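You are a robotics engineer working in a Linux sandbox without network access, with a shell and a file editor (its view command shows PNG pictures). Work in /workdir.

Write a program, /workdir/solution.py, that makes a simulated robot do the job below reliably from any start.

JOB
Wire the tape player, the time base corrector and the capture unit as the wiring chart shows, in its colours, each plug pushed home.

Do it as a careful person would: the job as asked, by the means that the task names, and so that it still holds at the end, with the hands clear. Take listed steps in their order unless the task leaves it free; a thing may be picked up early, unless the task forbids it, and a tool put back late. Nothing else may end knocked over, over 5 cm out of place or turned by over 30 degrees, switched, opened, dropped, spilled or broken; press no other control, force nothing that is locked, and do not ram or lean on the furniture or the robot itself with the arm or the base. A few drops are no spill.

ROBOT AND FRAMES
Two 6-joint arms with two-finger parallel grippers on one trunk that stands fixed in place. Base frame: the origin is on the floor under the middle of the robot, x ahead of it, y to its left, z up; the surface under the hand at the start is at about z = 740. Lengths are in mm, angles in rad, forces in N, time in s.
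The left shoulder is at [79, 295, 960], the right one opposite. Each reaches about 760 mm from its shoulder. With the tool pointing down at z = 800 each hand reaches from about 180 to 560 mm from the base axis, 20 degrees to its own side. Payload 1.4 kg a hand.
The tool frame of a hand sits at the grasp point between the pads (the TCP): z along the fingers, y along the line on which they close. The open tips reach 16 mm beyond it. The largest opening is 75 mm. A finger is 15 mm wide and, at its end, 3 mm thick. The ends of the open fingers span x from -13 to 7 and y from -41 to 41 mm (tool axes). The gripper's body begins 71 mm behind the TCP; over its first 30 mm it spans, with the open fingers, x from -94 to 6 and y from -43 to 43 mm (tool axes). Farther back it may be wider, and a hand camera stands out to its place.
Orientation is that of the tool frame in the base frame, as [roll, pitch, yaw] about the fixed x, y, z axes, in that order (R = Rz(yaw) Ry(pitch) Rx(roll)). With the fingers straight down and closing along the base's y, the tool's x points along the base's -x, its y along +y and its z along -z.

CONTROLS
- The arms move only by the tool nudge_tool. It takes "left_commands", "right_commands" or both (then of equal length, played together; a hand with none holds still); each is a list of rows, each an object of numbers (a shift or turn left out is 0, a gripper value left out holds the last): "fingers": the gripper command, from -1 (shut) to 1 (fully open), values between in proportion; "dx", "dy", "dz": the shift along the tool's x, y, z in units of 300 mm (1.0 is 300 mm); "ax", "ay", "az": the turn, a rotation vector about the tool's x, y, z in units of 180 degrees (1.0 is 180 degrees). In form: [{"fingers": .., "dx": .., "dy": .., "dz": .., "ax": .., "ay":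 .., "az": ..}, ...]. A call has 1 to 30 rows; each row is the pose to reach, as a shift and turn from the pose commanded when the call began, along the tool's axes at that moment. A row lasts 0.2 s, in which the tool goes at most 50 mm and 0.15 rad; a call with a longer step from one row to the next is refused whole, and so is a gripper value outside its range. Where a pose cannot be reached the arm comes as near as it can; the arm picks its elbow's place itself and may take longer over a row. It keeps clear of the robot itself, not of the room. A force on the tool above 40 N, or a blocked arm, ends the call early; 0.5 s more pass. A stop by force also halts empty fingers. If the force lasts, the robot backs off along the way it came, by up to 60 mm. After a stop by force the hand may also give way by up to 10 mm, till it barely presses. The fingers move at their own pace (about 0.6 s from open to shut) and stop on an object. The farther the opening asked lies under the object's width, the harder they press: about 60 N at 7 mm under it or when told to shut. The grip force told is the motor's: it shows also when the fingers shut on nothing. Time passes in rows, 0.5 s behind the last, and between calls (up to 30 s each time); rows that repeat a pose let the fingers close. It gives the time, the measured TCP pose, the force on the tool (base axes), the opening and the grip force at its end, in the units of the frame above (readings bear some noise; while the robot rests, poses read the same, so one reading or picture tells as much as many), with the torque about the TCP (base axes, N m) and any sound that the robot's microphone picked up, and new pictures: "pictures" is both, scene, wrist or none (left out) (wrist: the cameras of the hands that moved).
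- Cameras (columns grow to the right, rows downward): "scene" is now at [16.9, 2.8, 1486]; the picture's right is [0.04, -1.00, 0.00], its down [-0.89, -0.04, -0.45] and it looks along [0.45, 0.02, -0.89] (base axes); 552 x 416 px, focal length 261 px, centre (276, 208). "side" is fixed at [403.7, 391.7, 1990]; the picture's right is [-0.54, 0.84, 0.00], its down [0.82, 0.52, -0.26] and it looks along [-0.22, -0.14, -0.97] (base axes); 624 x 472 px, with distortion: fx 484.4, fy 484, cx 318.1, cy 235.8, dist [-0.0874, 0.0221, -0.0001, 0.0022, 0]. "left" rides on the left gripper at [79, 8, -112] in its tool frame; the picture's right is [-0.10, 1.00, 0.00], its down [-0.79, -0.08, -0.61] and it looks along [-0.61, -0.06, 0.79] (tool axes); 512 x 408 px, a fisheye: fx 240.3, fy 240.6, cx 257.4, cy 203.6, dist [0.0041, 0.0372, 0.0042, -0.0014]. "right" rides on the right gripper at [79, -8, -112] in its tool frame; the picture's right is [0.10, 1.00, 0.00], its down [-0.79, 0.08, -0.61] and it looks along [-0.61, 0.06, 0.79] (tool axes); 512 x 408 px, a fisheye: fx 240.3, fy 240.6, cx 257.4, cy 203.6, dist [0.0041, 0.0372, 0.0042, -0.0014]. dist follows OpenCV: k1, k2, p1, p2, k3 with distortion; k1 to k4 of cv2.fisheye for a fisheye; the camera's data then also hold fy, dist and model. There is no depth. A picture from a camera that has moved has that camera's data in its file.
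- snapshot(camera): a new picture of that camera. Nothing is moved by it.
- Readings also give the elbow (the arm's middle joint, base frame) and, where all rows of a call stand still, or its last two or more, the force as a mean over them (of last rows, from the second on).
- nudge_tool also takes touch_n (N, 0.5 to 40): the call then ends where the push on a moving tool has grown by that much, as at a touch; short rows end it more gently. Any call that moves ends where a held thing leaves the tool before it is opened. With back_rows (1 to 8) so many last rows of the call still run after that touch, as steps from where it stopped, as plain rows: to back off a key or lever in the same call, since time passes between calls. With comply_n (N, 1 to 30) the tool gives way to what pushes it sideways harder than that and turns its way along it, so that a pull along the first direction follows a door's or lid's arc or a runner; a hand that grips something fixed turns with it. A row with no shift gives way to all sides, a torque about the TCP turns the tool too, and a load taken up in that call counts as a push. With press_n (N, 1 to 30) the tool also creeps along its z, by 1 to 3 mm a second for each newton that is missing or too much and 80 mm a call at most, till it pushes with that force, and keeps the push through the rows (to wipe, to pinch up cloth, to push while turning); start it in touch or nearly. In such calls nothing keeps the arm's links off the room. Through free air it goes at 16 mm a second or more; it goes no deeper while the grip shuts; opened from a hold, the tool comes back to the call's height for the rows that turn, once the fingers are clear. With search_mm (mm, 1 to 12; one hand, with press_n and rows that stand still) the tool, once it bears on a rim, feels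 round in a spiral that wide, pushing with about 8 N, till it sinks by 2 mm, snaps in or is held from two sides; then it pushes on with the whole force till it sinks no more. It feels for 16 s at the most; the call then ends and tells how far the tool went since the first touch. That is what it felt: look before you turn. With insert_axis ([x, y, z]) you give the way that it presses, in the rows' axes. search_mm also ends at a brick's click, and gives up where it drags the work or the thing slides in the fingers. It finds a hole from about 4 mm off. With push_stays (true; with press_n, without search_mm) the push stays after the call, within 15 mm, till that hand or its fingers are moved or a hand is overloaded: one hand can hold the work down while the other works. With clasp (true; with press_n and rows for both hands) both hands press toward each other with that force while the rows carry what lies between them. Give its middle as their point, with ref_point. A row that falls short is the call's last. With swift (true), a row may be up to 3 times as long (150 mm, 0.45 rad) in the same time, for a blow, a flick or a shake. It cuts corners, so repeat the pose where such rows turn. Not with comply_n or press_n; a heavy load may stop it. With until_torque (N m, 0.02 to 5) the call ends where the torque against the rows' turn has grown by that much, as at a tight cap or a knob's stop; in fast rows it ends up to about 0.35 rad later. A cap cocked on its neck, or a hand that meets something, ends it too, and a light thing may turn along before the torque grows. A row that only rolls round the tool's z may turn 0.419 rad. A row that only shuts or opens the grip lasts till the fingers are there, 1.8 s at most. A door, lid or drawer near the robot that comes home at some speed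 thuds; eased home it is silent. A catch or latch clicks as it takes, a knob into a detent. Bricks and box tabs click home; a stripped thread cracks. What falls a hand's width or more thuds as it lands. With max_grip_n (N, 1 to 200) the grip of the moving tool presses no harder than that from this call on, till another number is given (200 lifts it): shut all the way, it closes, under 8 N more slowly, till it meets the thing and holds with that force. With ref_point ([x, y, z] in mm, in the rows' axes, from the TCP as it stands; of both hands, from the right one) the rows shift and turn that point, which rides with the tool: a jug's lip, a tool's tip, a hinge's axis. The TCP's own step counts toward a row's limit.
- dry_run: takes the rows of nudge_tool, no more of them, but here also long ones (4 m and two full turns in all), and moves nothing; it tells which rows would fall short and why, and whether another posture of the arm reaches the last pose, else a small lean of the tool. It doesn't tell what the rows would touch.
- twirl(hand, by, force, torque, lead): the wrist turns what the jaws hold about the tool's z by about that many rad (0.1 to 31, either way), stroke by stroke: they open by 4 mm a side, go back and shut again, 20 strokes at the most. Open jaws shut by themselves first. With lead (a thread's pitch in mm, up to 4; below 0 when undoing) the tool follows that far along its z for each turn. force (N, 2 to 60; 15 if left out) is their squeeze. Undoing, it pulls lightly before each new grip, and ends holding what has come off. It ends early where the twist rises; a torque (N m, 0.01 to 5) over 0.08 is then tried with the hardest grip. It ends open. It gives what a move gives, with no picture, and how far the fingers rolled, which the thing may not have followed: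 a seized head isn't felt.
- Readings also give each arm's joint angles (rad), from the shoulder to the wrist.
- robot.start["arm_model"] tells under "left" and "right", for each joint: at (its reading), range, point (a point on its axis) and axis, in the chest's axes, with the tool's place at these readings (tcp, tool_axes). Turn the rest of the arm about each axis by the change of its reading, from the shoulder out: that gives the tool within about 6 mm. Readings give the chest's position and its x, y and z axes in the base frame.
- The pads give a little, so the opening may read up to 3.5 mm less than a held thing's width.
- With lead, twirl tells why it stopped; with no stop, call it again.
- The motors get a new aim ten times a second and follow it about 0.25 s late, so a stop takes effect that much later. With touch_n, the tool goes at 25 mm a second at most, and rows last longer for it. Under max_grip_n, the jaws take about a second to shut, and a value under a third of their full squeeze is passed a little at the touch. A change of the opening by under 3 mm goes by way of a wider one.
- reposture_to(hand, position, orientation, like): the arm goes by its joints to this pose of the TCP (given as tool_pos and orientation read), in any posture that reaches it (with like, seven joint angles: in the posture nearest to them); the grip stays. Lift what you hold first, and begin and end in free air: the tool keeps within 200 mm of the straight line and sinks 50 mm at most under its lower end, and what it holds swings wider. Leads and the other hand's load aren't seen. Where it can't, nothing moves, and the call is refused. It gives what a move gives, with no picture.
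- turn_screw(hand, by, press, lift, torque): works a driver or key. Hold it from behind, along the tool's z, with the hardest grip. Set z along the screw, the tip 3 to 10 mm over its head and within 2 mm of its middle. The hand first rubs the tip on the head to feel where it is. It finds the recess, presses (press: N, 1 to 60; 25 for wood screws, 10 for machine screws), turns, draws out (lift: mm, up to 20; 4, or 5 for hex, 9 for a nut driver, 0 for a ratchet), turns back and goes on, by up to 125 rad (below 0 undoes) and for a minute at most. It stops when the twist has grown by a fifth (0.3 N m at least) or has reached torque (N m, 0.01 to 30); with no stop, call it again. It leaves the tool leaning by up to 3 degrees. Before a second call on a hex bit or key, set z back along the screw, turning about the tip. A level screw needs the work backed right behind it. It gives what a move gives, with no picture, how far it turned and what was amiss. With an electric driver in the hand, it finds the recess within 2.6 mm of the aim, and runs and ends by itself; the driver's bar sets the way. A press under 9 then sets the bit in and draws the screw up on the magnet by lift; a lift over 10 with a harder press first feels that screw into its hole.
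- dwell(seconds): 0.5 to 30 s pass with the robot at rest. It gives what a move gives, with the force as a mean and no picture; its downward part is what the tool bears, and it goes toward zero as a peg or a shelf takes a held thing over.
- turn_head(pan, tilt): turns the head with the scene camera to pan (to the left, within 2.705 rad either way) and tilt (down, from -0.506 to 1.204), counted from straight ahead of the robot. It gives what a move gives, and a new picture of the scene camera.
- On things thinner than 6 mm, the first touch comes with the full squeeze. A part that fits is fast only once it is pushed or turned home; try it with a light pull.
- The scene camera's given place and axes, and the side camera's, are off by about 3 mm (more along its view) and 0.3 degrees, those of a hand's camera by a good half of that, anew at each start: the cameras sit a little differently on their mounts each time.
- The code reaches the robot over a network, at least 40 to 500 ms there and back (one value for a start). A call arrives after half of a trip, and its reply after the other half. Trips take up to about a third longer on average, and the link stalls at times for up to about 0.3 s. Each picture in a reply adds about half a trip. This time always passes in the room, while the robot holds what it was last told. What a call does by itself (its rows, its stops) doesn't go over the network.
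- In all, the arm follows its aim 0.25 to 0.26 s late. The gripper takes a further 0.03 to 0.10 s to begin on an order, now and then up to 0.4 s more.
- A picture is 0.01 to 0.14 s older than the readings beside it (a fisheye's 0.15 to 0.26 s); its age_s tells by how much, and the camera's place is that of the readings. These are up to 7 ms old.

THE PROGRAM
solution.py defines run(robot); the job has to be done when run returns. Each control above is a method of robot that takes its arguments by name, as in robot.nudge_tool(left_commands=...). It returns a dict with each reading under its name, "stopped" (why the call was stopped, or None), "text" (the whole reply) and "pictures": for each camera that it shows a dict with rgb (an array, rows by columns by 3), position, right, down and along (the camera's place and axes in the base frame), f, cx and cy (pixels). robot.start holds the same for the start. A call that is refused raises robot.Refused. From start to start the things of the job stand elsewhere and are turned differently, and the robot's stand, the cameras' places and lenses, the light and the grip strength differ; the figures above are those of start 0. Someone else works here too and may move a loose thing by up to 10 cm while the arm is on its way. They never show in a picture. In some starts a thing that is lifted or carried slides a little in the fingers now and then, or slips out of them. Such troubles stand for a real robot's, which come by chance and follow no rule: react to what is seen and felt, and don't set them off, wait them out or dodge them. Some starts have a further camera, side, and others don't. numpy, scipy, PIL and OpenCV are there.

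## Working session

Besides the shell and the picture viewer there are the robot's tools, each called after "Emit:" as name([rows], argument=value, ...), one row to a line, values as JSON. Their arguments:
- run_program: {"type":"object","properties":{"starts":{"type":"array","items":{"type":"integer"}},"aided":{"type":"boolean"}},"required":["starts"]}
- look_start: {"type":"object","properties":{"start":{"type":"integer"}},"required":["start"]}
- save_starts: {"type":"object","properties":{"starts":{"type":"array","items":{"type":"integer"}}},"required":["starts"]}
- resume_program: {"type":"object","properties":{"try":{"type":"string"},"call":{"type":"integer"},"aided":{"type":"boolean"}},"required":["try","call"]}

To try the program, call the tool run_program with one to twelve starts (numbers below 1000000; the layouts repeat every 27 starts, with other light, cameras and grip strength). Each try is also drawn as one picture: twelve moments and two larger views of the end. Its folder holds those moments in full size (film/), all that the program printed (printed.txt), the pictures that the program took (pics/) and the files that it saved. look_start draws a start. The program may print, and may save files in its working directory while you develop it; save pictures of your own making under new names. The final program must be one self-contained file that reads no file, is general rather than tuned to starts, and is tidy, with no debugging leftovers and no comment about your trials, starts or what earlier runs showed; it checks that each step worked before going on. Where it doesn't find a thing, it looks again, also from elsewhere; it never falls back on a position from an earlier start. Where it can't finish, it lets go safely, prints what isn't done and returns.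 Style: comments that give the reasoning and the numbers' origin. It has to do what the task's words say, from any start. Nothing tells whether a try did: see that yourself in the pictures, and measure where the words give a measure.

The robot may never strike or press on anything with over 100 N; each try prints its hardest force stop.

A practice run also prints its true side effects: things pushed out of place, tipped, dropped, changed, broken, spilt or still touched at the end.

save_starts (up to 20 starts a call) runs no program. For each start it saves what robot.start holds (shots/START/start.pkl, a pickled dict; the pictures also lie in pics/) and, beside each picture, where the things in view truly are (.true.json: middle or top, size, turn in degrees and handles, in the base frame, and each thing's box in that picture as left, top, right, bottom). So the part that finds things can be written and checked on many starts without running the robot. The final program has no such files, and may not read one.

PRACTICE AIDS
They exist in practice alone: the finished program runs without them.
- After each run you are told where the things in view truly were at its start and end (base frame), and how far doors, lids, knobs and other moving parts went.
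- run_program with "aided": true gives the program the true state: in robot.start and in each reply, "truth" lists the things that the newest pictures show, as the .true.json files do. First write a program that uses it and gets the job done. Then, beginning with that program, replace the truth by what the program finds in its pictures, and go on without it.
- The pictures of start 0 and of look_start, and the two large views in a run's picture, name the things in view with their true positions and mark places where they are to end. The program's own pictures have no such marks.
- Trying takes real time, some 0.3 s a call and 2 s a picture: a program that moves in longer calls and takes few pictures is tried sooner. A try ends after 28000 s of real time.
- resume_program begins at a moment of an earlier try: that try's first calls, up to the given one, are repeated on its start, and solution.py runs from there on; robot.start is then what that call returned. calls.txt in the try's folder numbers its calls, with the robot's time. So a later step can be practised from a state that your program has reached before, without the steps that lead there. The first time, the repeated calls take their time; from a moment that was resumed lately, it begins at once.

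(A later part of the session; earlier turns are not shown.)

Emit:
run_program(starts=[1001,1002,1003,1004,1005,1006,1007,1008,1009,1010,1011,1012], aided=false)

```text
start 1001: the program ran to its end; ended at 1024 s after 496 calls; force stops 0; side effects: none; picture: runs/022_start1001/film.png
truly, at the start (base frame, mm): white lead middle [177.0, 263.0, 624.0]; white plug middle [247.0, 358.0, 751.0], turned -139.0 degrees; white plug middle [272.0, 309.0, 751.0], turned -79.0 degrees; red lead middle [407.0, -53.0, 742.0]; red plug middle [389.0, -245.0, 747.0], turned 21.0 degrees; red plug middle [431.0, -245.0, 747.0], turned 149.0 degrees; yellow lead middle [375.0, 214.0, 743.0]; yellow plug middle [408.0, 332.0, 747.0], turned -8.0 degrees; yellow plug middle [446.0, 314.0, 747.0], turned 146.0 degrees; yellow lead middle [366.0, -223.0, 743.0]; yellow plug middle [362.0, -334.0, 747.0], turned -9.0 degrees; yellow plug middle [403.0, -343.0, 747.0], turned 163.0 degrees
truly, at the end (base frame, mm): white lead middle [355.0, 71.0, 757.0]; white plug middle [481.0, -170.0, 776.0], turned -88.0 degrees; white plug middle [481.0, 320.0, 776.0], turned -90.0 degrees; red lead middle [351.0, 30.0, 757.0]; red plug middle [481.0, -221.0, 776.0], turned -91.0 degrees; red plug middle [481.0, 270.0, 776.0], turned -90.0 degrees; yellow lead middle [358.0, 72.0, 755.0]; yellow plug middle [471.0, 158.0, 776.0], turned -99.0 degrees; yellow plug middle [471.0, -11.0, 776.0], turned -96.0 degrees; yellow lead middle [361.0, -42.0, 756.0]; yellow plug middle [471.0, -107.0, 776.0], turned 145.0 degrees; yellow plug middle [471.0, 61.0, 776.0], turned -147.0 degrees; wiring chart middle [375.0, 685.0, 873.0], turned -78.0 degrees
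All four leads are plugged home.

start 1002: the program ran to its end; ended at 930 s after 429 calls; force stops 0; side effects: none; picture: runs/022_start1002/film.png
truly, at the start (base frame, mm): white lead middle [296.0, 28.0, 743.0]; white plug middle [252.0, 217.0, 747.0], turned 176.0 degrees; white plug middle [292.0, 220.0, 747.0], turned 173.0 degrees; red lead middle [345.0, -286.0, 742.0]; red plug middle [446.0, -451.0, 747.0], turned 53.0 degrees; red plug middle [479.0, -425.0, 747.0], turned -176.0 degrees; yellow lead middle [348.0, 103.0, 744.0]; yellow plug middle [386.0, 220.0, 747.0], turned -28.0 degrees; yellow plug middle [423.0, 201.0, 747.0], turned -29.0 degrees; yellow lead middle [312.0, -278.0, 743.0]; yellow plug middle [318.0, -401.0, 747.0], turned 20.0 degrees; yellow plug middle [358.0, -392.0, 747.0], turned -174.0 degrees
truly, at the end (base frame, mm): white lead middle [339.0, -34.0, 764.0]; white plug middle [481.0, 220.0, 776.0], turned -91.0 degrees; white plug middle [481.0, -270.0, 776.0], turned 90.0 degrees; red lead middle [348.0, -76.0, 757.0]; red plug middle [481.0, -321.0, 776.0], turned 91.0 degrees; red plug middle [481.0, 170.0, 776.0], turned -90.0 degrees; yellow lead middle [358.0, -27.0, 755.0]; yellow plug middle [471.0, 58.0, 776.0], turned -91.0 degrees; yellow plug middle [471.0, -111.0, 776.0], turned -89.0 degrees; yellow lead middle [356.0, -122.0, 757.0]; yellow plug middle [470.0, -207.0, 776.0], turned -79.0 degrees; yellow plug middle [471.0, -39.0, 776.0], turned -100.0 degrees; wiring chart middle [374.0, 614.0, 873.0], turned -78.0 degrees
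All four leads are plugged home.

start 1003: the program ran to its end; ended at 1069 s after 526 calls; force stops 0; side effects: none; picture: runs/022_start1003/film.png
truly, at the start (base frame, mm): white lead middle [382.0, 84.0, 742.0]; white plug middle [316.0, 265.0, 747.0], turned -173.0 degrees; white plug middle [356.0, 275.0, 747.0], turned -171.0 degrees; red lead middle [598.0, -225.0, 785.0]; red plug middle [517.0, -356.0, 747.0], turned 158.0 degrees; red plug middle [558.0, -372.0, 747.0], turned -23.0 degrees; yellow lead middle [478.0, 144.0, 743.0]; yellow plug middle [436.0, 260.0, 747.0], turned 28.0 degrees; yellow plug middle [478.0, 267.0, 747.0], turned -178.0 degrees; yellow lead middle [298.0, -116.0, 743.0]; yellow plug middle [300.0, -239.0, 747.0], turned 36.0 degrees; yellow plug middle [341.0, -232.0, 747.0], turned -175.0 degrees
truly, at the end (base frame, mm): white lead middle [395.0, 19.0, 766.0]; white plug middle [531.0, 270.0, 776.0], turned -92.0 degrees; white plug middle [531.0, -220.0, 776.0], turned 90.0 degrees; red lead middle [404.0, -26.0, 756.0]; red plug middle [531.0, 220.0, 776.0], turned -90.0 degrees; red plug middle [531.0, -271.0, 776.0], turned -89.0 degrees; yellow lead middle [408.0, 23.0, 754.0]; yellow plug middle [521.0, 108.0, 776.0], turned -74.0 degrees; yellow plug middle [521.0, -61.0, 776.0], turned 92.0 degrees; yellow lead middle [406.0, -73.0, 756.0]; yellow plug middle [521.0, -157.0, 776.0], turned -93.0 degrees; yellow plug middle [520.0, 11.0, 776.0], turned 28.0 degrees; wiring chart middle [434.0, 634.0, 873.0], turned -78.0 degrees
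All four leads are plugged home.

start 1004: the program ran to its end; ended at 1430 s after 663 calls; force stops 0; side effects: none; picture: runs/022_start1004/film.png
truly, at the start (base frame, mm): white lead middle [307.0, 59.0, 744.0]; white plug middle [277.0, 251.0, 747.0], turned -15.0 degrees; white plug middle [318.0, 250.0, 748.0], turned -24.0 degrees; red lead middle [502.0, -169.0, 778.0]; red plug middle [404.0, -282.0, 747.0], turned 68.0 degrees; red plug middle [439.0, -307.0, 747.0], turned -35.0 degrees; yellow lead middle [318.0, 225.0, 743.0]; yellow plug middle [360.0, 340.0, 747.0], turned -22.0 degrees; yellow plug middle [397.0, 319.0, 747.0], turned 146.0 degrees; yellow lead middle [314.0, -81.0, 743.0]; yellow plug middle [227.0, -169.0, 747.0], turned 144.0 degrees; yellow plug middle [262.0, -192.0, 747.0], turned -27.0 degrees
truly, at the end (base frame, mm): white lead middle [299.0, 76.0, 755.0]; white plug middle [431.0, -170.0, 776.0], turned 90.0 degrees; white plug middle [431.0, 320.0, 776.0], turned 87.0 degrees; red lead middle [322.0, 11.0, 756.0]; red plug middle [431.0, 270.0, 776.0], turned -90.0 degrees; red plug middle [431.0, -221.0, 776.0], turned 90.0 degrees; yellow lead middle [308.0, 79.0, 755.0]; yellow plug middle [421.0, 158.0, 776.0], turned -89.0 degrees; yellow plug middle [420.0, -11.0, 777.0], turned 100.0 degrees; yellow lead middle [310.0, -43.0, 771.0]; yellow plug middle [420.0, -108.0, 776.0], turned -89.0 degrees; yellow plug middle [421.0, 61.0, 776.0], turned -90.0 degrees; wiring chart middle [324.0, 675.0, 873.0], turned -78.0 degrees
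All four leads are plugged home.

start 1005: the program ran to its end; ended at 980 s after 467 calls; force stops 0; side effects: none; picture: runs/022_start1005/film.png
truly, at the start (base frame, mm): white lead middle [304.0, 80.0, 742.0]; white plug middle [304.0, 273.0, 747.0], turned 168.0 degrees; white plug middle [346.0, 269.0, 747.0], turned 169.0 degrees; red lead middle [406.0, 22.0, 743.0]; red plug middle [400.0, -171.0, 747.0], turned -57.0 degrees; red plug middle [442.0, -168.0, 747.0], turned 149.0 degrees; yellow lead middle [485.0, 116.0, 743.0]; yellow plug middle [444.0, 232.0, 747.0], turned 27.0 degrees; yellow plug middle [485.0, 239.0, 747.0], turned -179.0 degrees; yellow lead middle [397.0, -208.0, 743.0]; yellow plug middle [356.0, -325.0, 747.0], turned 6.0 degrees; yellow plug middle [398.0, -331.0, 747.0], turned 160.0 degrees
truly, at the end (base frame, mm): white lead middle [394.0, 70.0, 754.0]; white plug middle [531.0, 320.0, 776.0], turned 26.0 degrees; white plug middle [531.0, -170.0, 776.0], turned 89.0 degrees; red lead middle [399.0, 34.0, 762.0]; red plug middle [531.0, -221.0, 776.0], turned -90.0 degrees; red plug middle [531.0, 270.0, 776.0], turned 90.0 degrees; yellow lead middle [408.0, 68.0, 758.0]; yellow plug middle [521.0, -11.0, 776.0], turned 90.0 degrees; yellow plug middle [521.0, 158.0, 776.0], turned -99.0 degrees; yellow lead middle [406.0, -26.0, 758.0]; yellow plug middle [521.0, -107.0, 776.0], turned -88.0 degrees; yellow plug middle [521.0, 61.0, 776.0], turned 89.0 degrees; wiring chart middle [434.0, 684.0, 873.0], turned -78.0 degrees
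All four leads are plugged home.

start 1006: the program ran to its end; ended at 978 s after 435 calls; force stops 0; side effects: dub lead red a on the floor; dub lead red b on the floor; picture: runs/022_start1006/film.png
truly, at the start (base frame, mm): white lead middle [354.0, -47.0, 742.0]; white plug middle [269.0, 127.0, 747.0], turned -167.0 degrees; white plug middle [309.0, 141.0, 747.0], turned -165.0 degrees; red lead middle [312.0, -159.0, 743.0]; red plug middle [390.0, -336.0, 747.0], turned -155.0 degrees; red plug middle [428.0, -314.0, 747.0], turned -13.0 degrees; yellow lead middle [447.0, 74.0, 743.0]; yellow plug middle [376.0, 174.0, 747.0], turned 43.0 degrees; yellow plug middle [414.0, 192.0, 747.0], turned -163.0 degrees; yellow lead middle [348.0, -298.0, 743.0]; yellow plug middle [278.0, -398.0, 747.0], turned -15.0 degrees; yellow plug middle [317.0, -419.0, 747.0], turned -23.0 degrees
truly, at the end (base frame, mm): white lead middle [354.0, -69.0, 761.0]; white plug middle [481.0, 170.0, 776.0], turned 19.0 degrees; white plug middle [480.0, -320.0, 776.0], turned 90.0 degrees; red lead middle [79.0, -394.0, 3.0]; red plug middle [103.0, -402.0, 7.0], turned -39.0 degrees; red plug middle [-14.0, -549.0, 7.0], turned 109.0 degrees; yellow lead middle [358.0, -78.0, 755.0]; yellow plug middle [471.0, 8.0, 776.0], turned -100.0 degrees; yellow plug middle [471.0, -161.0, 776.0], turned 90.0 degrees; yellow lead middle [356.0, -174.0, 757.0]; yellow plug middle [471.0, -257.0, 776.0], turned 89.0 degrees; yellow plug middle [471.0, -89.0, 776.0], turned 82.0 degrees; wiring chart middle [385.0, 535.0, 873.0], turned -77.0 degrees
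Not done: no plug is home in player R OUT, capture R IN.

start 1007: the program ran to its end; ended at 1566 s after 733 calls; force stops 0; side effects: none; picture: runs/022_start1007/film.png
truly, at the start (base frame, mm): white lead middle [289.0, 43.0, 742.0]; white plug middle [224.0, 225.0, 747.0], turned -175.0 degrees; white plug middle [265.0, 235.0, 747.0], turned -171.0 degrees; red lead middle [385.0, -260.0, 743.0]; red plug middle [386.0, -434.0, 747.0], turned -16.0 degrees; red plug middle [396.0, -453.0, 747.0], turned -27.0 degrees; yellow lead middle [375.0, 25.0, 743.0]; yellow plug middle [333.0, 140.0, 747.0], turned 28.0 degrees; yellow plug middle [374.0, 148.0, 747.0], turned -179.0 degrees; yellow lead middle [227.0, -363.0, 743.0]; yellow plug middle [271.0, -478.0, 747.0], turned 39.0 degrees; yellow plug middle [307.0, -457.0, 747.0], turned -156.0 degrees
truly, at the end (base frame, mm): white lead middle [329.0, -86.0, 766.0]; white plug middle [431.0, -320.0, 776.0], turned 90.0 degrees; white plug middle [431.0, 170.0, 776.0], turned 90.0 degrees; red lead middle [323.0, -127.0, 764.0]; red plug middle [431.0, -371.0, 776.0], turned -89.0 degrees; red plug middle [431.0, 120.0, 776.0], turned -90.0 degrees; yellow lead middle [307.0, -79.0, 755.0]; yellow plug middle [421.0, 8.0, 776.0], turned -87.0 degrees; yellow plug middle [421.0, -161.0, 776.0], turned -82.0 degrees; yellow lead middle [306.0, -178.0, 759.0]; yellow plug middle [421.0, -89.0, 775.0], turned 102.0 degrees; yellow plug middle [421.0, -257.0, 776.0], turned 89.0 degrees; wiring chart middle [327.0, 538.0, 873.0], turned -78.0 degrees
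All four leads are plugged home.

start 1008: the program ran to its end; ended at 1325 s after 623 calls; force stops 0; side effects: none; picture: runs/022_start1008/film.png
truly, at the start (base frame, mm): white lead middle [377.0, 153.0, 744.0]; white plug middle [318.0, 337.0, 747.0], turned 7.0 degrees; white plug middle [360.0, 345.0, 747.0], turned 11.0 degrees; red lead middle [459.0, 64.0, 742.0]; red plug middle [421.0, -123.0, 747.0], turned 1.0 degrees; red plug middle [463.0, -131.0, 747.0], turned 2.0 degrees; yellow lead middle [412.0, 141.0, 745.0]; yellow plug middle [445.0, 262.0, 747.0], turned -26.0 degrees; yellow plug middle [483.0, 240.0, 747.0], turned -21.0 degrees; yellow lead middle [434.0, -200.0, 743.0]; yellow plug middle [428.0, -292.0, 747.0], turned -30.0 degrees; yellow plug middle [462.0, -315.0, 747.0], turned 142.0 degrees
truly, at the end (base frame, mm): white lead middle [396.0, 105.0, 756.0]; white plug middle [531.0, -120.0, 776.0], turned -90.0 degrees; white plug middle [531.0, 370.0, 776.0], turned -91.0 degrees; red lead middle [409.0, 79.0, 756.0]; red plug middle [531.0, -171.0, 776.0], turned -91.0 degrees; red plug middle [531.0, 320.0, 776.0], turned -90.0 degrees; yellow lead middle [423.0, 125.0, 757.0]; yellow plug middle [521.0, 39.0, 776.0], turned -93.0 degrees; yellow plug middle [521.0, 208.0, 776.0], turned -87.0 degrees; yellow lead middle [411.0, 14.0, 756.0]; yellow plug middle [521.0, -57.0, 776.0], turned 109.0 degrees; yellow plug middle [520.0, 111.0, 776.0], turned -81.0 degrees; wiring chart middle [433.0, 734.0, 873.0], turned -78.0 degrees
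All four leads are plugged home.

start 1009: the program ran to its end; ended at 937 s after 441 calls; force stops 0; side effects: none; picture: runs/022_start1009/film.png
truly, at the start (base frame, mm): white lead middle [275.0, 112.0, 742.0]; white plug middle [277.0, 305.0, 747.0], turned 166.0 degrees; white plug middle [319.0, 300.0, 747.0], turned 169.0 degrees; red lead middle [443.0, -74.0, 742.0]; red plug middle [411.0, -250.0, 747.0], turned -16.0 degrees; red plug middle [449.0, -267.0, 747.0], turned 152.0 degrees; yellow lead middle [367.0, 250.0, 743.0]; yellow plug middle [376.0, 373.0, 747.0], turned 11.0 degrees; yellow plug middle [417.0, 362.0, 747.0], turned 155.0 degrees; yellow lead middle [368.0, -163.0, 743.0]; yellow plug middle [322.0, -278.0, 747.0], turned -4.0 degrees; yellow plug middle [363.0, -287.0, 747.0], turned 161.0 degrees
truly, at the end (base frame, mm): white lead middle [343.0, 64.0, 753.0]; white plug middle [481.0, 320.0, 776.0], turned 90.0 degrees; white plug middle [481.0, -170.0, 776.0], turned -90.0 degrees; red lead middle [348.0, 21.0, 757.0]; red plug middle [481.0, 270.0, 776.0], turned 93.0 degrees; red plug middle [481.0, -221.0, 776.0], turned -90.0 degrees; yellow lead middle [357.0, 72.0, 757.0]; yellow plug middle [471.0, 158.0, 776.0], turned -89.0 degrees; yellow plug middle [471.0, -11.0, 776.0], turned 75.0 degrees; yellow lead middle [357.0, -13.0, 758.0]; yellow plug middle [471.0, -107.0, 776.0], turned -79.0 degrees; yellow plug middle [471.0, 61.0, 776.0], turned 93.0 degrees; wiring chart middle [384.0, 684.0, 873.0], turned -78.0 degrees
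All four leads are plugged home.

start 1010: the program ran to its end; ended at 979 s after 406 calls; force stops 0; side effects: none; picture: runs/022_start1010/film.png
truly, at the start (base frame, mm): white lead middle [324.0, 93.0, 742.0]; white plug middle [270.0, 279.0, 747.0], turned -177.0 degrees; white plug middle [311.0, 286.0, 747.0], turned -175.0 degrees; red lead middle [454.0, -245.0, 742.0]; red plug middle [424.0, -435.0, 747.0], turned 136.0 degrees; red plug middle [465.0, -437.0, 747.0], turned 173.0 degrees; yellow lead middle [396.0, 131.0, 743.0]; yellow plug middle [354.0, 246.0, 747.0], turned 28.0 degrees; yellow plug middle [396.0, 253.0, 747.0], turned -179.0 degrees; yellow lead middle [271.0, -236.0, 743.0]; yellow plug middle [258.0, -358.0, 747.0], turned 11.0 degrees; yellow plug middle [299.0, -356.0, 747.0], turned 177.0 degrees
truly, at the end (base frame, mm): white lead middle [345.0, -34.0, 754.0]; white plug middle [481.0, 220.0, 776.0], turned -89.0 degrees; white plug middle [481.0, -270.0, 776.0], turned 87.0 degrees; red lead middle [370.0, -71.0, 758.0]; red plug middle [481.0, 170.0, 776.0], turned -91.0 degrees; red plug middle [481.0, -321.0, 776.0], turned -90.0 degrees; yellow lead middle [358.0, -27.0, 755.0]; yellow plug middle [471.0, 58.0, 776.0], turned -88.0 degrees; yellow plug middle [471.0, -111.0, 776.0], turned 62.0 degrees; yellow lead middle [356.0, -123.0, 757.0]; yellow plug middle [471.0, -207.0, 776.0], turned -91.0 degrees; yellow plug middle [471.0, -39.0, 776.0], turned -76.0 degrees; wiring chart middle [384.0, 584.0, 873.0], turned -78.0 degrees
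All four leads are plugged home.

start 1011: the program ran to its end; ended at 917 s after 441 calls; force stops 0; side effects: none; picture: runs/022_start1011/film.png
truly, at the start (base frame, mm): white lead middle [253.0, 192.0, 744.0]; white plug middle [272.0, 386.0, 747.0], turned -11.0 degrees; white plug middle [312.0, 374.0, 747.0], turned -10.0 degrees; red lead middle [287.0, 11.0, 744.0]; red plug middle [376.0, -157.0, 747.0], turned 27.0 degrees; red plug middle [413.0, -135.0, 747.0], turned 33.0 degrees; yellow lead middle [370.0, 132.0, 744.0]; yellow plug middle [395.0, 250.0, 747.0], turned 156.0 degrees; yellow plug middle [437.0, 238.0, 747.0], turned 157.0 degrees; yellow lead middle [311.0, -26.0, 745.0]; yellow plug middle [264.0, -138.0, 747.0], turned 166.0 degrees; yellow plug middle [292.0, -147.0, 747.0], turned 169.0 degrees
truly, at the end (base frame, mm): white lead middle [344.0, 58.0, 755.0]; white plug middle [481.0, 320.0, 776.0], turned 84.0 degrees; white plug middle [481.0, -170.0, 776.0], turned -90.0 degrees; red lead middle [346.0, 30.0, 753.0]; red plug middle [481.0, -221.0, 776.0], turned -95.0 degrees; red plug middle [481.0, 270.0, 776.0], turned -89.0 degrees; yellow lead middle [365.0, 80.0, 765.0]; yellow plug middle [471.0, -11.0, 776.0], turned 88.0 degrees; yellow plug middle [471.0, 158.0, 776.0], turned 90.0 degrees; yellow lead middle [357.0, -14.0, 765.0]; yellow plug middle [471.0, -107.0, 776.0], turned -86.0 degrees; yellow plug middle [471.0, 61.0, 776.0], turned -81.0 degrees; wiring chart middle [382.0, 697.0, 873.0], turned -78.0 degrees
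All four leads are plugged home.

start 1012: the program ran to its end; ended at 1969 s after 878 calls; force stops 1, the hardest at 45 N; side effects: dub lead white a on the floor; dub lead white b on the floor; picture: runs/022_start1012/film.png
truly, at the start (base frame, mm): white lead middle [292.0, 138.0, 742.0]; white plug middle [258.0, 328.0, 747.0], turned 176.0 degrees; white plug middle [300.0, 331.0, 747.0], turned 180.0 degrees; red lead middle [392.0, -18.0, 746.0]; red plug middle [419.0, -204.0, 747.0], turned 9.0 degrees; red plug middle [471.0, -195.0, 747.0], turned 19.0 degrees; yellow lead middle [444.0, 246.0, 743.0]; yellow plug middle [374.0, 347.0, 747.0], turned 42.0 degrees; yellow plug middle [413.0, 364.0, 747.0], turned -164.0 degrees; yellow lead middle [372.0, -100.0, 744.0]; yellow plug middle [291.0, -199.0, 747.0], turned 151.0 degrees; yellow plug middle [333.0, -213.0, 747.0], turned 147.0 degrees
truly, at the end (base frame, mm): white lead middle [213.0, 173.0, 32.0]; white plug middle [321.0, 63.0, 7.0], turned 13.0 degrees; white plug middle [404.0, 187.0, 7.0], turned 89.0 degrees; red lead middle [390.0, 41.0, 766.0]; red plug middle [481.0, -221.0, 776.0], turned 91.0 degrees; red plug middle [480.0, 270.0, 776.0], turned 91.0 degrees; yellow lead middle [365.0, 54.0, 758.0]; yellow plug middle [471.0, 158.0, 776.0], turned -88.0 degrees; yellow plug middle [471.0, -11.0, 776.0], turned -87.0 degrees; yellow lead middle [360.0, -25.0, 765.0]; yellow plug middle [471.0, -107.0, 776.0], turned -90.0 degrees; yellow plug middle [471.0, 61.0, 776.0], turned -89.0 degrees; wiring chart middle [384.0, 684.0, 873.0], turned -78.0 degrees
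Not done: no plug is home in player L OUT, capture L IN.
```

```bash
cd /workdir/runs; ls 022_start1006 022_start1006/film; ls 022_start1006/pics | wc -l; ls 022_start1006/pics | head -5; head -20 022_start1006/calls.txt | cut -c1-250; cat ../dev/t.sh ../dev/sq.sh ../dev/b.sh; cat ../dev/devlog.py
```

```text
022_start1006:
calls.txt
film
film.png
pics
printed.txt
solution.py

022_start1006/film:
00_0s.png
01_48s.png
02_72s.png
03_117s.png
04_166s.png
05_244s.png
06_303s.png
07_423s.png
08_585s.png
09_765s.png
10_850s.png
11_978s.png
176
000_left.json
000_left.png
000_right.json
000_right.png
000_scene.json
1 5.3 s nudge_tool
2 6.9 s nudge_tool
3 9.8 s nudge_tool
4 9.9 s snapshot
5 16.1 s nudge_tool
6 20.6 s nudge_tool
7 20.7 s snapshot
8 24.8 s nudge_tool
9 24.9 s snapshot
10 33.4 s nudge_tool
11 35.3 s nudge_tool
12 40.2 s nudge_tool
13 42.1 s nudge_tool
14 42.2 s snapshot
15 47.9 s nudge_tool
16 49.7 s nudge_tool
17 55.1 s nudge_tool
18 58.0 s nudge_tool
19 58.1 s snapshot
20 60.7 s nudge_tool
#!/bin/bash
# t.sh RUN [maxchars]: one-paragraph story of a run
grep -h "FAULT\|PLAN\|FAILED\|OUTCOME\|NOSNAP\|PUSHED\|HAUL\|heard: [tp]\|passed its limit\|rror\|REFUSED\|] grip \|left the tool\|robot's body" /workdir/runs/$1/notes.txt | python3 -c "
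import sys,re
o=[]
for l in sys.stdin:
    c=l[1:].split()[0]; l=l.split('] ',1)[1].strip(); n=re.findall(r'-?\d+\.?\d*',l); f=[float(x) for x in n]
    if l.startswith('PLAN'):
        col=re.search('<(.)',l).group(1); a='L' if 'left' in l else 'R'
        o.append(f'\n[{c}] {n[0]}{col} s{f[7]:.0f},{f[8]:.0f} h{f[4]:.0f} q{f[6]:.2f} {a}'+'^'*('HOIST' in l)+(f' ({f[9]:.0f},{f[10]:.0f},{f[11]:.0f})@{f[12]:.0f}'+(f'r{f[-1]:.0f}' if f[-1]<6 else '')+f'>{f[13]:.0f},{f[14]:.0f},h{f[16]:.0f}' if l.count('<')>1 else ''))
    elif l.startswith('grip'): o.append('w%.0f'%f[0] if not 11<f[0]<15 else '')
    elif 'NOSNAP' in l: o.append('x%.0f'%f[1])
    elif 'passed its' in l: o.append(f'FORCE{f[1]:.0f}@{c}' if f[1] else '')
    elif 'left the tool' in l: o.append('SLIP@'+c)
    elif 's body' in l: o.append('BODY@'+c if not o[-1].startswith('BODY') else '')
    elif 'heard' in l: o.append(l.split('heard: ')[1].upper()+'@'+c)
    elif 'OUTCOME' in l or 'FAILED' in l: o.append(l.split()[-1])
    else: o.append(l[:28])
    o=[x for x in o if x]
s=' '.join(x for x in o if x).replace(' \n','\n')
s=re.sub(r'\n\[\d+\] (\d.) [^\n>]* [LR](\^?) home(?=\n|$)',r' |\1\2 ok',s)
print('$1',s[:${2:-1500}])"
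#!/bin/bash
# sq.sh RUN from to pattern [width]
awk -F'[][ ]' -v a=$2 -v b=$3 '$2>=a && $2<=b' /workdir/runs/$1/notes.txt | grep "$4" | sed 's/  */ /g; s/\[ /[/g' | cut -c1-${5:-150}
#!/bin/bash
# b.sh RUN: where second plugs were found
for k in 3 6 8 0; do echo -n "$k: "; for f in /workdir/runs/$1_*/notes.txt; do grep -h "PLAN $k " $f | head -1 | python3 -c "
import sys,re
for l in sys.stdin:
    f=[float(x) for x in re.findall(r'-?\d+\.?\d*',l.split('] ',1)[1])]; print(f'({f[7]:.0f},{f[8]:.0f},h{f[4]:.0f})',end=' ')"; done; echo; done


import pickle as _pickle, traceback as _tb, copy as _copy
_LOG = dict(calls=[], views=[], notes=[], pic=0)
np.set_printoptions(suppress=True, linewidth=200, precision=2)
def note(*a, view=None):
    t = [c for c in _LOG['calls'] if 'time_s' in c[2]]
    s = f"[{len(_LOG['calls'])} {t[-1][2]['time_s'] if t else 0:.0f}s] " + ' '.join(f'{x:.2f}' if isinstance(x, float) else str(x) for x in a)
    if view is not None:
        s += f" V{len(_LOG['views'])}"; view.n = len(_LOG['views']); view.call = len(_LOG['calls'])
        _LOG['views'].append({k: _copy.deepcopy(v) for k, v in view.__dict__.items() if k not in ('arm', 'smooth', 'free')} | dict(side=view.arm.side))
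    _LOG['notes'].append(s)
def probe(rig, tag, arm):
    if 'truth' not in rig.robot.start: return
    r = rig.robot.snapshot(camera='scene'); t = r.get('truth', []); t = t.get('things', []) if isinstance(t, dict) else t
    pl = [(x['name'][0], *np.round(rig.row.local(np.array(x['centre']))).astype(int).tolist(), x.get('yaw'), x.get('tilt')) for x in t if 'plug' in x['name']]
    _LOG.setdefault('probes', []).append((tag, len(_LOG['calls']), np.array(rig.row.local(arm.pose()[0])), pl, r['pictures']['scene']['rgb']))
    note('PROBE', tag, np.round(rig.row.local(arm.pose()[0])), [p for p in pl if not (770 < p[3] < 780 and p[2] < 25)])
class _Rob:
    def __init__(s, r): s._r = r; s.start = r.start; s.Refused = r.Refused
    def __getattr__(s, name):
        def f(**k):
            r = getattr(s._r, name)(**k)
            _LOG['calls'].append((name, k, {a: b for a, b in dict(r).items() if a != 'pictures'}))
            for l in r.get('text', '').splitlines():
                if not l.startswith(('time_s', 'left_', 'right_', 'chest', 'head pan', 'left joints', 'right joints', 'truth', 'stops so far')) and name != 'snapshot': note('   TEXT', l[:300])
            return r
        return f
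def logged(run):
    def wrapped(robot):
        try: run(_Rob(robot))
        except SystemExit: pass
        except BaseException:
            note(_tb.format_exc()); print(_tb.format_exc()[-150:])
        finally:
            _LOG['start'] = {a: b for a, b in dict(robot.start).items() if a != 'pictures'}
            open('notes.txt', 'w').write('\n'.join(_LOG['notes']) + '\n'); _pickle.dump(_LOG, open('log.pkl', 'wb'))
    return wrapped
```

View /workdir/runs/022_start1006/film.png

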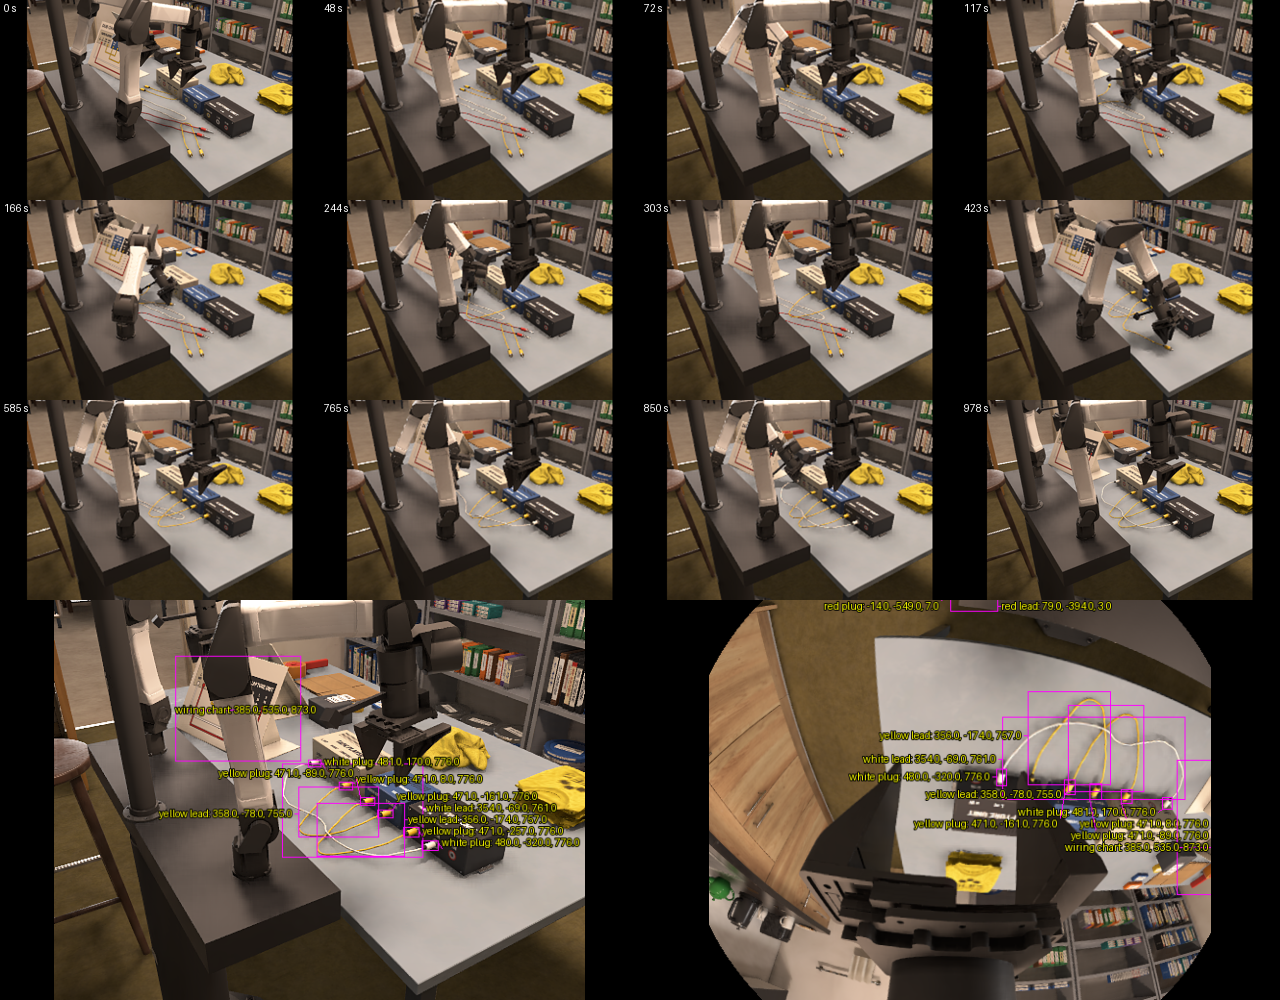

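View /workdir/runs/022_start1012/film.png

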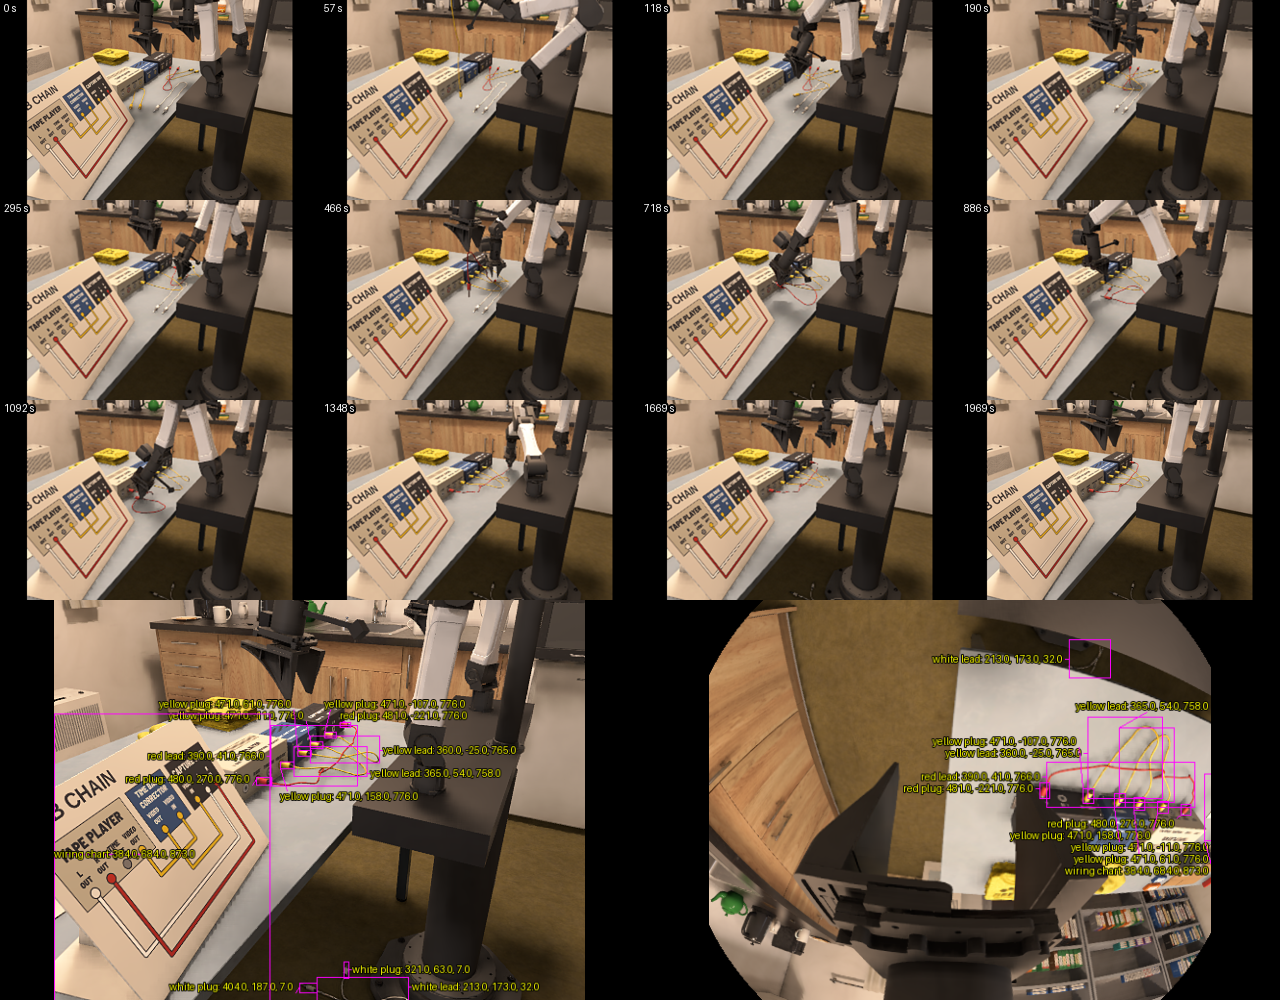

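```bash
cd /workdir/dev; cat sheet.py | head -40; cd ../runs; ls 022_start1006/pics | grep png | tr '\n' ' '; echo; cat 022_start1006/pics/030_*.json | head -30; grep snapshot 022_start1006/calls.txt | awk '{printf "%d:%s/%s ", NR,$1,$2}'; echo; echo;  grep snapshot 022_start1012/calls.txt | awk '{printf "%d:%s/%s ", NR,$1,$2}' | cut -c1-1500
```

```text
import sys,pickle,cv2,numpy as np
def load(s): return pickle.load(open(f'/workdir/shots/{s}/start.pkl','rb'))
if __name__=='__main__':
    cam=sys.argv[1]; ss=list(map(int,sys.argv[3:]))
    ims=[]
    for s in ss:
        p=load(s)['pictures']
        im=p[cam]['rgb'][:,:,::-1].copy() if cam in p else np.zeros((472,624,3),np.uint8)
        cv2.putText(im,str(s),(5,20),0,0.7,(0,0,255),2)
        ims.append(im)
    n=3
    while len(ims)%n: ims.append(ims[0]*0)
    cv2.imwrite(sys.argv[2],np.vstack([np.hstack(ims[i:i+n]) for i in range(0,len(ims),n)]))
000_left.png 000_right.png 000_scene.png 000_side.png 005_right.png 009_left.png 012_left.png 019_right.png 026_left.png 029_left.png 051_left.png 072_right.png 075_right.png 079_right.png 089_right.png 094_right.png 096_right.png 099_right.png 119_left.png 122_left.png 127_left.png 142_left.png 145_left.png 147_left.png 151_left.png 170_right.png 174_right.png 178_right.png 187_right.png 196_right.png 198_right.png 203_right.png 218_right.png 221_right.png 226_right.png 234_right.png 239_right.png 241_right.png 244_right.png 260_right.png 262_right.png 264_right.png 267_right.png 270_right.png 272_right.png 274_right.png 279_left.png 281_left.png 283_left.png 288_right.png 292_left.png 294_left.png 313_left.png 324_left.png 330_right.png 335_right.png 346_right.png 351_right.png 353_right.png 355_right.png 375_left.png 378_left.png 383_left.png 394_left.png 403_left.png 405_left.png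 408_left.png 416_left.png 419_left.png 421_left.png 424_left.png 444_left.png 449_right.png 451_right.png 453_right.png 455_right.png 458_right.png 460_right.png 462_right.png 465_right.png 467_right.png 469_right.png 473_left.png 476_left.png 478_left.png 483_right.png 485_right.png 487_right.png 
1:4/9.9 2:7/20.7 3:9/24.9 4:14/42.2 5:19/58.1 6:21/60.8 7:37/104.0 8:53/139.8 9:55/149.0 10:59/155.0 11:67/166.0 12:71/176.9 13:73/178.9 14:76/182.6 15:93/221.5 16:95/230.9 17:100/238.4 18:113/258.0 19:116/266.4 20:118/268.5 21:121/272.4 22:138/310.0 23:141/326.7 24:145/332.7 25:153/344.1 26:161/373.3 27:163/375.4 28:167/380.4 29:181/409.3 30:184/418.6 31:188/424.6 32:196/435.8 33:200/446.1 34:202/448.3 35:205/452.0 36:220/482.3 37:222/486.9 38:224/491.7 39:226/498.7 40:229/506.4 41:231/514.4 42:233/519.5 43:237/534.4 44:239/539.5 45:241/544.2 46:245/559.3 47:249/574.6 48:251/577.4 49:268/623.8 50:279/644.0 51:284/660.7 52:289/668.3 53:300/684.8 54:304/696.3 55:306/698.3 56:308/700.4 57:327/743.6 58:330/753.4 59:335/760.7 60:345/780.7 61:354/798.3 62:356/803.8 63:358/806.4 64:366/817.7 65:369/824.6 66:371/826.8 67:374/830.3 68:393/865.4 69:398/880.7 70:400/884.4 71:402/887.5 72:404/891.2 73:406/895.6 74:408/900.8 75:410/907.2 76:413/914.6 77:415/921.1 78:417/926.3 79:421/940.2 80:423/945.5 81:425/951.0 82:430/966.0 83:432/969.7 84:434/972.8 

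1:3/7.5 2:6/18.2 3:8/23.2 4:11/34.7 5:13/37.4 6:21/48.1 7:29/75.4 8:31/77.4 9:34/81.1 10:48/109.0 11:51/120.2 12:53/123.0 13:61/134.0 14:64/142.1 15:66/144.2 16:70/149.5 17:85/183.2 18:87/189.8 19:90/197.4 20:92/200.3 21:109/245.3 22:122/269.3 23:125/281.7 24:127/284.5 25:139/302.0 26:143/313.5 27:145/315.6 28:148/319.2 29:162/346.9 30:166/362.9 31:171/370.4 32:179/381.9 33:183/392.0 34:185/394.1 35:188/397.5 36:205/434.3 37:208/446.3 38:212/458.9 39:218/467.9 40:241/533.2 41:243/540.7 42:247/546.6 43:261/567.9 44:264/575.6 45:266/577.5 46:270/582.7 47:287/615.5 48:289/619.0 49:314/657.2 50:316/659.1 51:318/661.1 52:331/685.4 53:338/694.7 54:351/720.1 55:354/723.5 56:368/750.0 57:373/756.8 58:387/782.5 59:389/784.5 60:403/810.2 61:406/813.8 62:420/839.2 63:423/842.5 64:441/877.5 65:444/888.2 66:447/892.3 67:460/923.6 68:469/942.6 69:472/954.4 70:474/957.3 71:482/968.4 72:486/980.0 73:488/981.9 74:490/983.8 75:508/1017.7 76:510/1021.4 77:528/1050.4 78:531/1060.2 79:533/1063.7 80:535/1067.3 81:537/1072.8 82:542/1087.1 83:544/1089.5 84:561/1121.8 85:566/1137.7 86:571/1152.2 87:576/1159.7 88:587/1179.6 89:592/1197.2 90:597/1211.2 91:599/1213.9 92:618/1249.9 93:622/1263.7 94:625/1273.6 95:630/1290.2 96:634/1304.7 97:638/1317.1 98:640/1320.0 99:653/1343.8 100:666/1374.7 101:669/1383.2 102:673/1389.1 103:681/1399.6 104:685/1409.3 105:687/1411.2 106:690/1414.5 107:708/1453.3 108:710/1458.2 109:712/1463.1 110:714/1470.6 111:716/1476.5 112:718/1484.0 113:720/1489.2 114:724/1503.6 115:7cat: '022_start1006/pics/030_*.json': No such file or directory
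```

```bash
cd /workdir/dev; cat > fp.py <<'EOF'
# fp.py RUN from to [cols scale]: contact sheet of the program's pictures number from..to
import sys,glob,cv2,numpy as np
r=sys.argv[1]; a,b=int(sys.argv[2]),int(sys.argv[3]); n=int(sys.argv[4]) if len(sys.argv)>4 else 3; sc=float(sys.argv[5]) if len(sys.argv)>5 else 1
fs=sorted(f for f in glob.glob(f'/workdir/runs/{r}/pics/*.png') if '/000_' not in f)
ts=[l.split()[:2] for l in open(f'/workdir/runs/{r}/calls.txt') if 'snapshot' in l]
ims=[]
for k in range(a,b+1):
    im=cv2.resize(cv2.imread(fs[k-1]),None,fx=sc,fy=sc,interpolation=cv2.INTER_AREA); cv2.putText(im,f'{k} c{ts[k-1][0]} {ts[k-1][1]}s {fs[k-1].split("_")[-1][0]}',(5,18),0,0.55,(0,255,0),2); ims.append(im)
while len(ims)%n: ims.append(ims[0]*0)
cv2.imwrite('/workdir/dev/v/fp.png',np.vstack([np.hstack(ims[i:i+n]) for i in range(0,len(ims),n)]))
EOF
python fp.py 022_start1006 25 30; cp v/fp.png v/fp1.png; python fp.py 022_start1012 36 47 4 0.8; sed -n 160,185p ../runs/022_start1006/calls.txt | tr '\n' ';'
```

```text
160 373.1 s nudge_tool;161 373.3 s snapshot;162 375.2 s nudge_tool;163 375.4 s snapshot;164 377.4 s nudge_tool;165 378.9 s nudge_tool;166 380.3 s nudge_tool;167 380.4 s snapshot;168 382.3 s nudge_tool;169 383.8 s nudge_tool;170 390.1 s nudge_tool;171 391.4 s nudge_tool;172 392.6 s nudge_tool;173 394.0 s nudge_tool;174 395.3 s nudge_tool;175 396.5 s nudge_tool;176 397.8 s nudge_tool;177 399.2 s nudge_tool;178 400.7 s nudge_tool;179 403.8 s nudge_tool;180 409.1 s nudge_tool;181 409.3 s snapshot;182 416.8 s nudge_tool;183 418.5 s nudge_tool;184 418.6 s snapshot;185 421.0 s nudge_tool;
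```

View /workdir/dev/v/fp1.png

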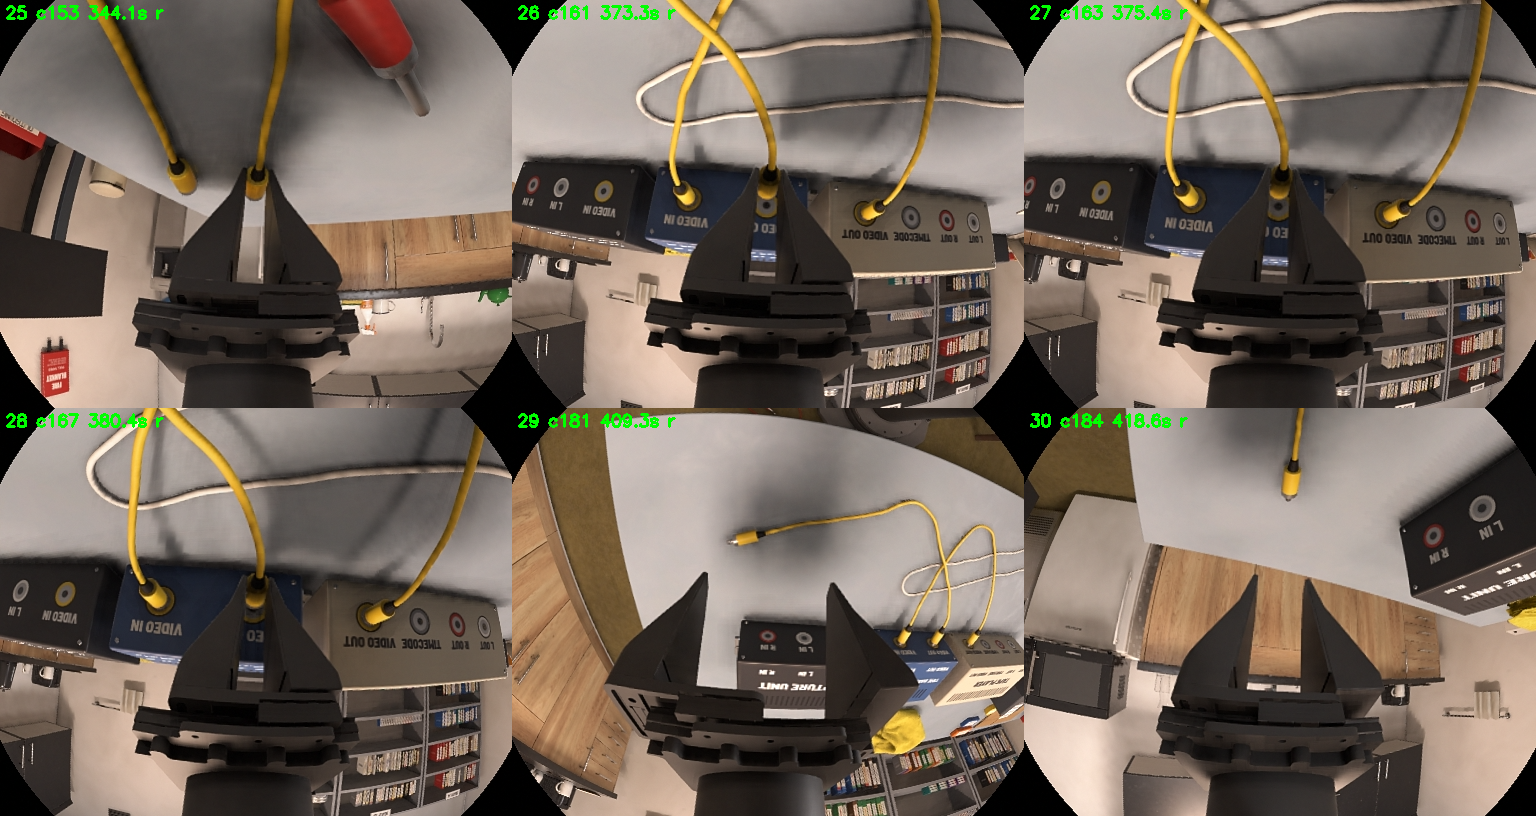

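View /workdir/dev/v/fp.png

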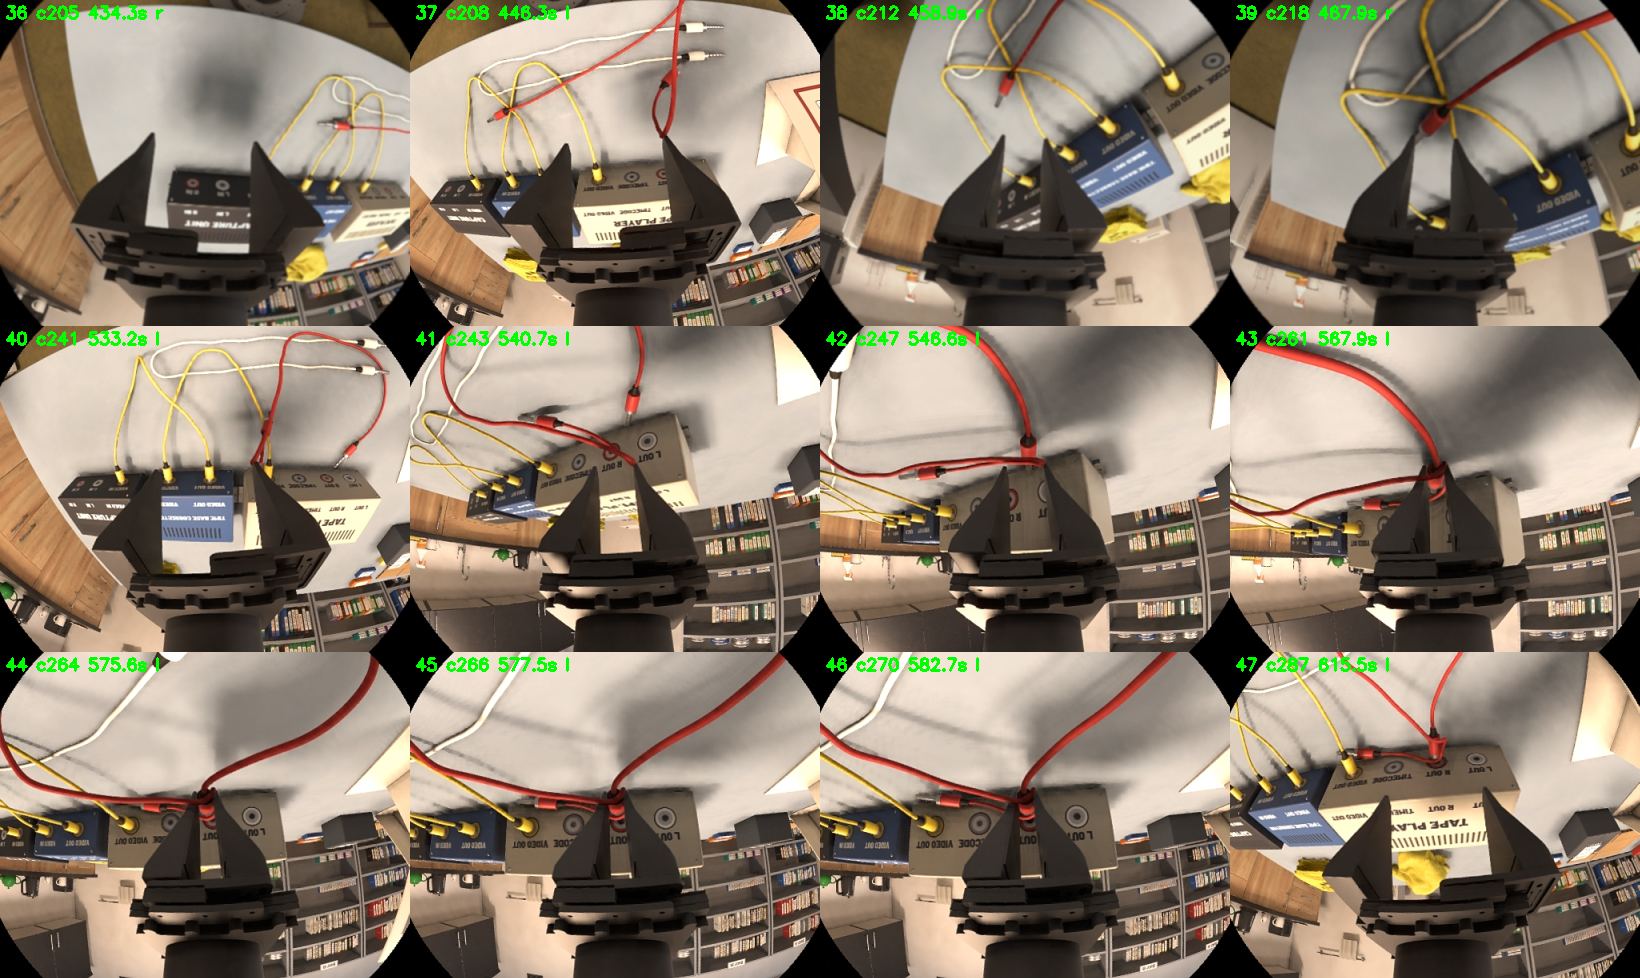

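```bash
cd /workdir/dev; python fp.py 022_start1006 21 24 2 1.3; cp v/fp.png v/fp1.png; python fp.py 022_start1012 17 36 5 0.7; cp v/fp.png v/fp2.png; python fp.py 022_start1012 47 58 4 0.8; sed -n 145,163p ../runs/022_start1006/calls.txt | tr '\n' ';'
```

```text
145 332.7 s snapshot;146 335.1 s nudge_tool;147 337.2 s nudge_tool;148 338.3 s nudge_tool;149 340.5 s nudge_tool;150 341.6 s nudge_tool;151 342.9 s nudge_tool;152 343.9 s nudge_tool;153 344.1 s snapshot;154 347.3 s nudge_tool;155 351.8 s nudge_tool;156 356.4 s nudge_tool;157 360.9 s nudge_tool;158 364.8 s nudge_tool;159 369.7 s nudge_tool;160 373.1 s nudge_tool;161 373.3 s snapshot;162 375.2 s nudge_tool;163 375.4 s snapshot;
```

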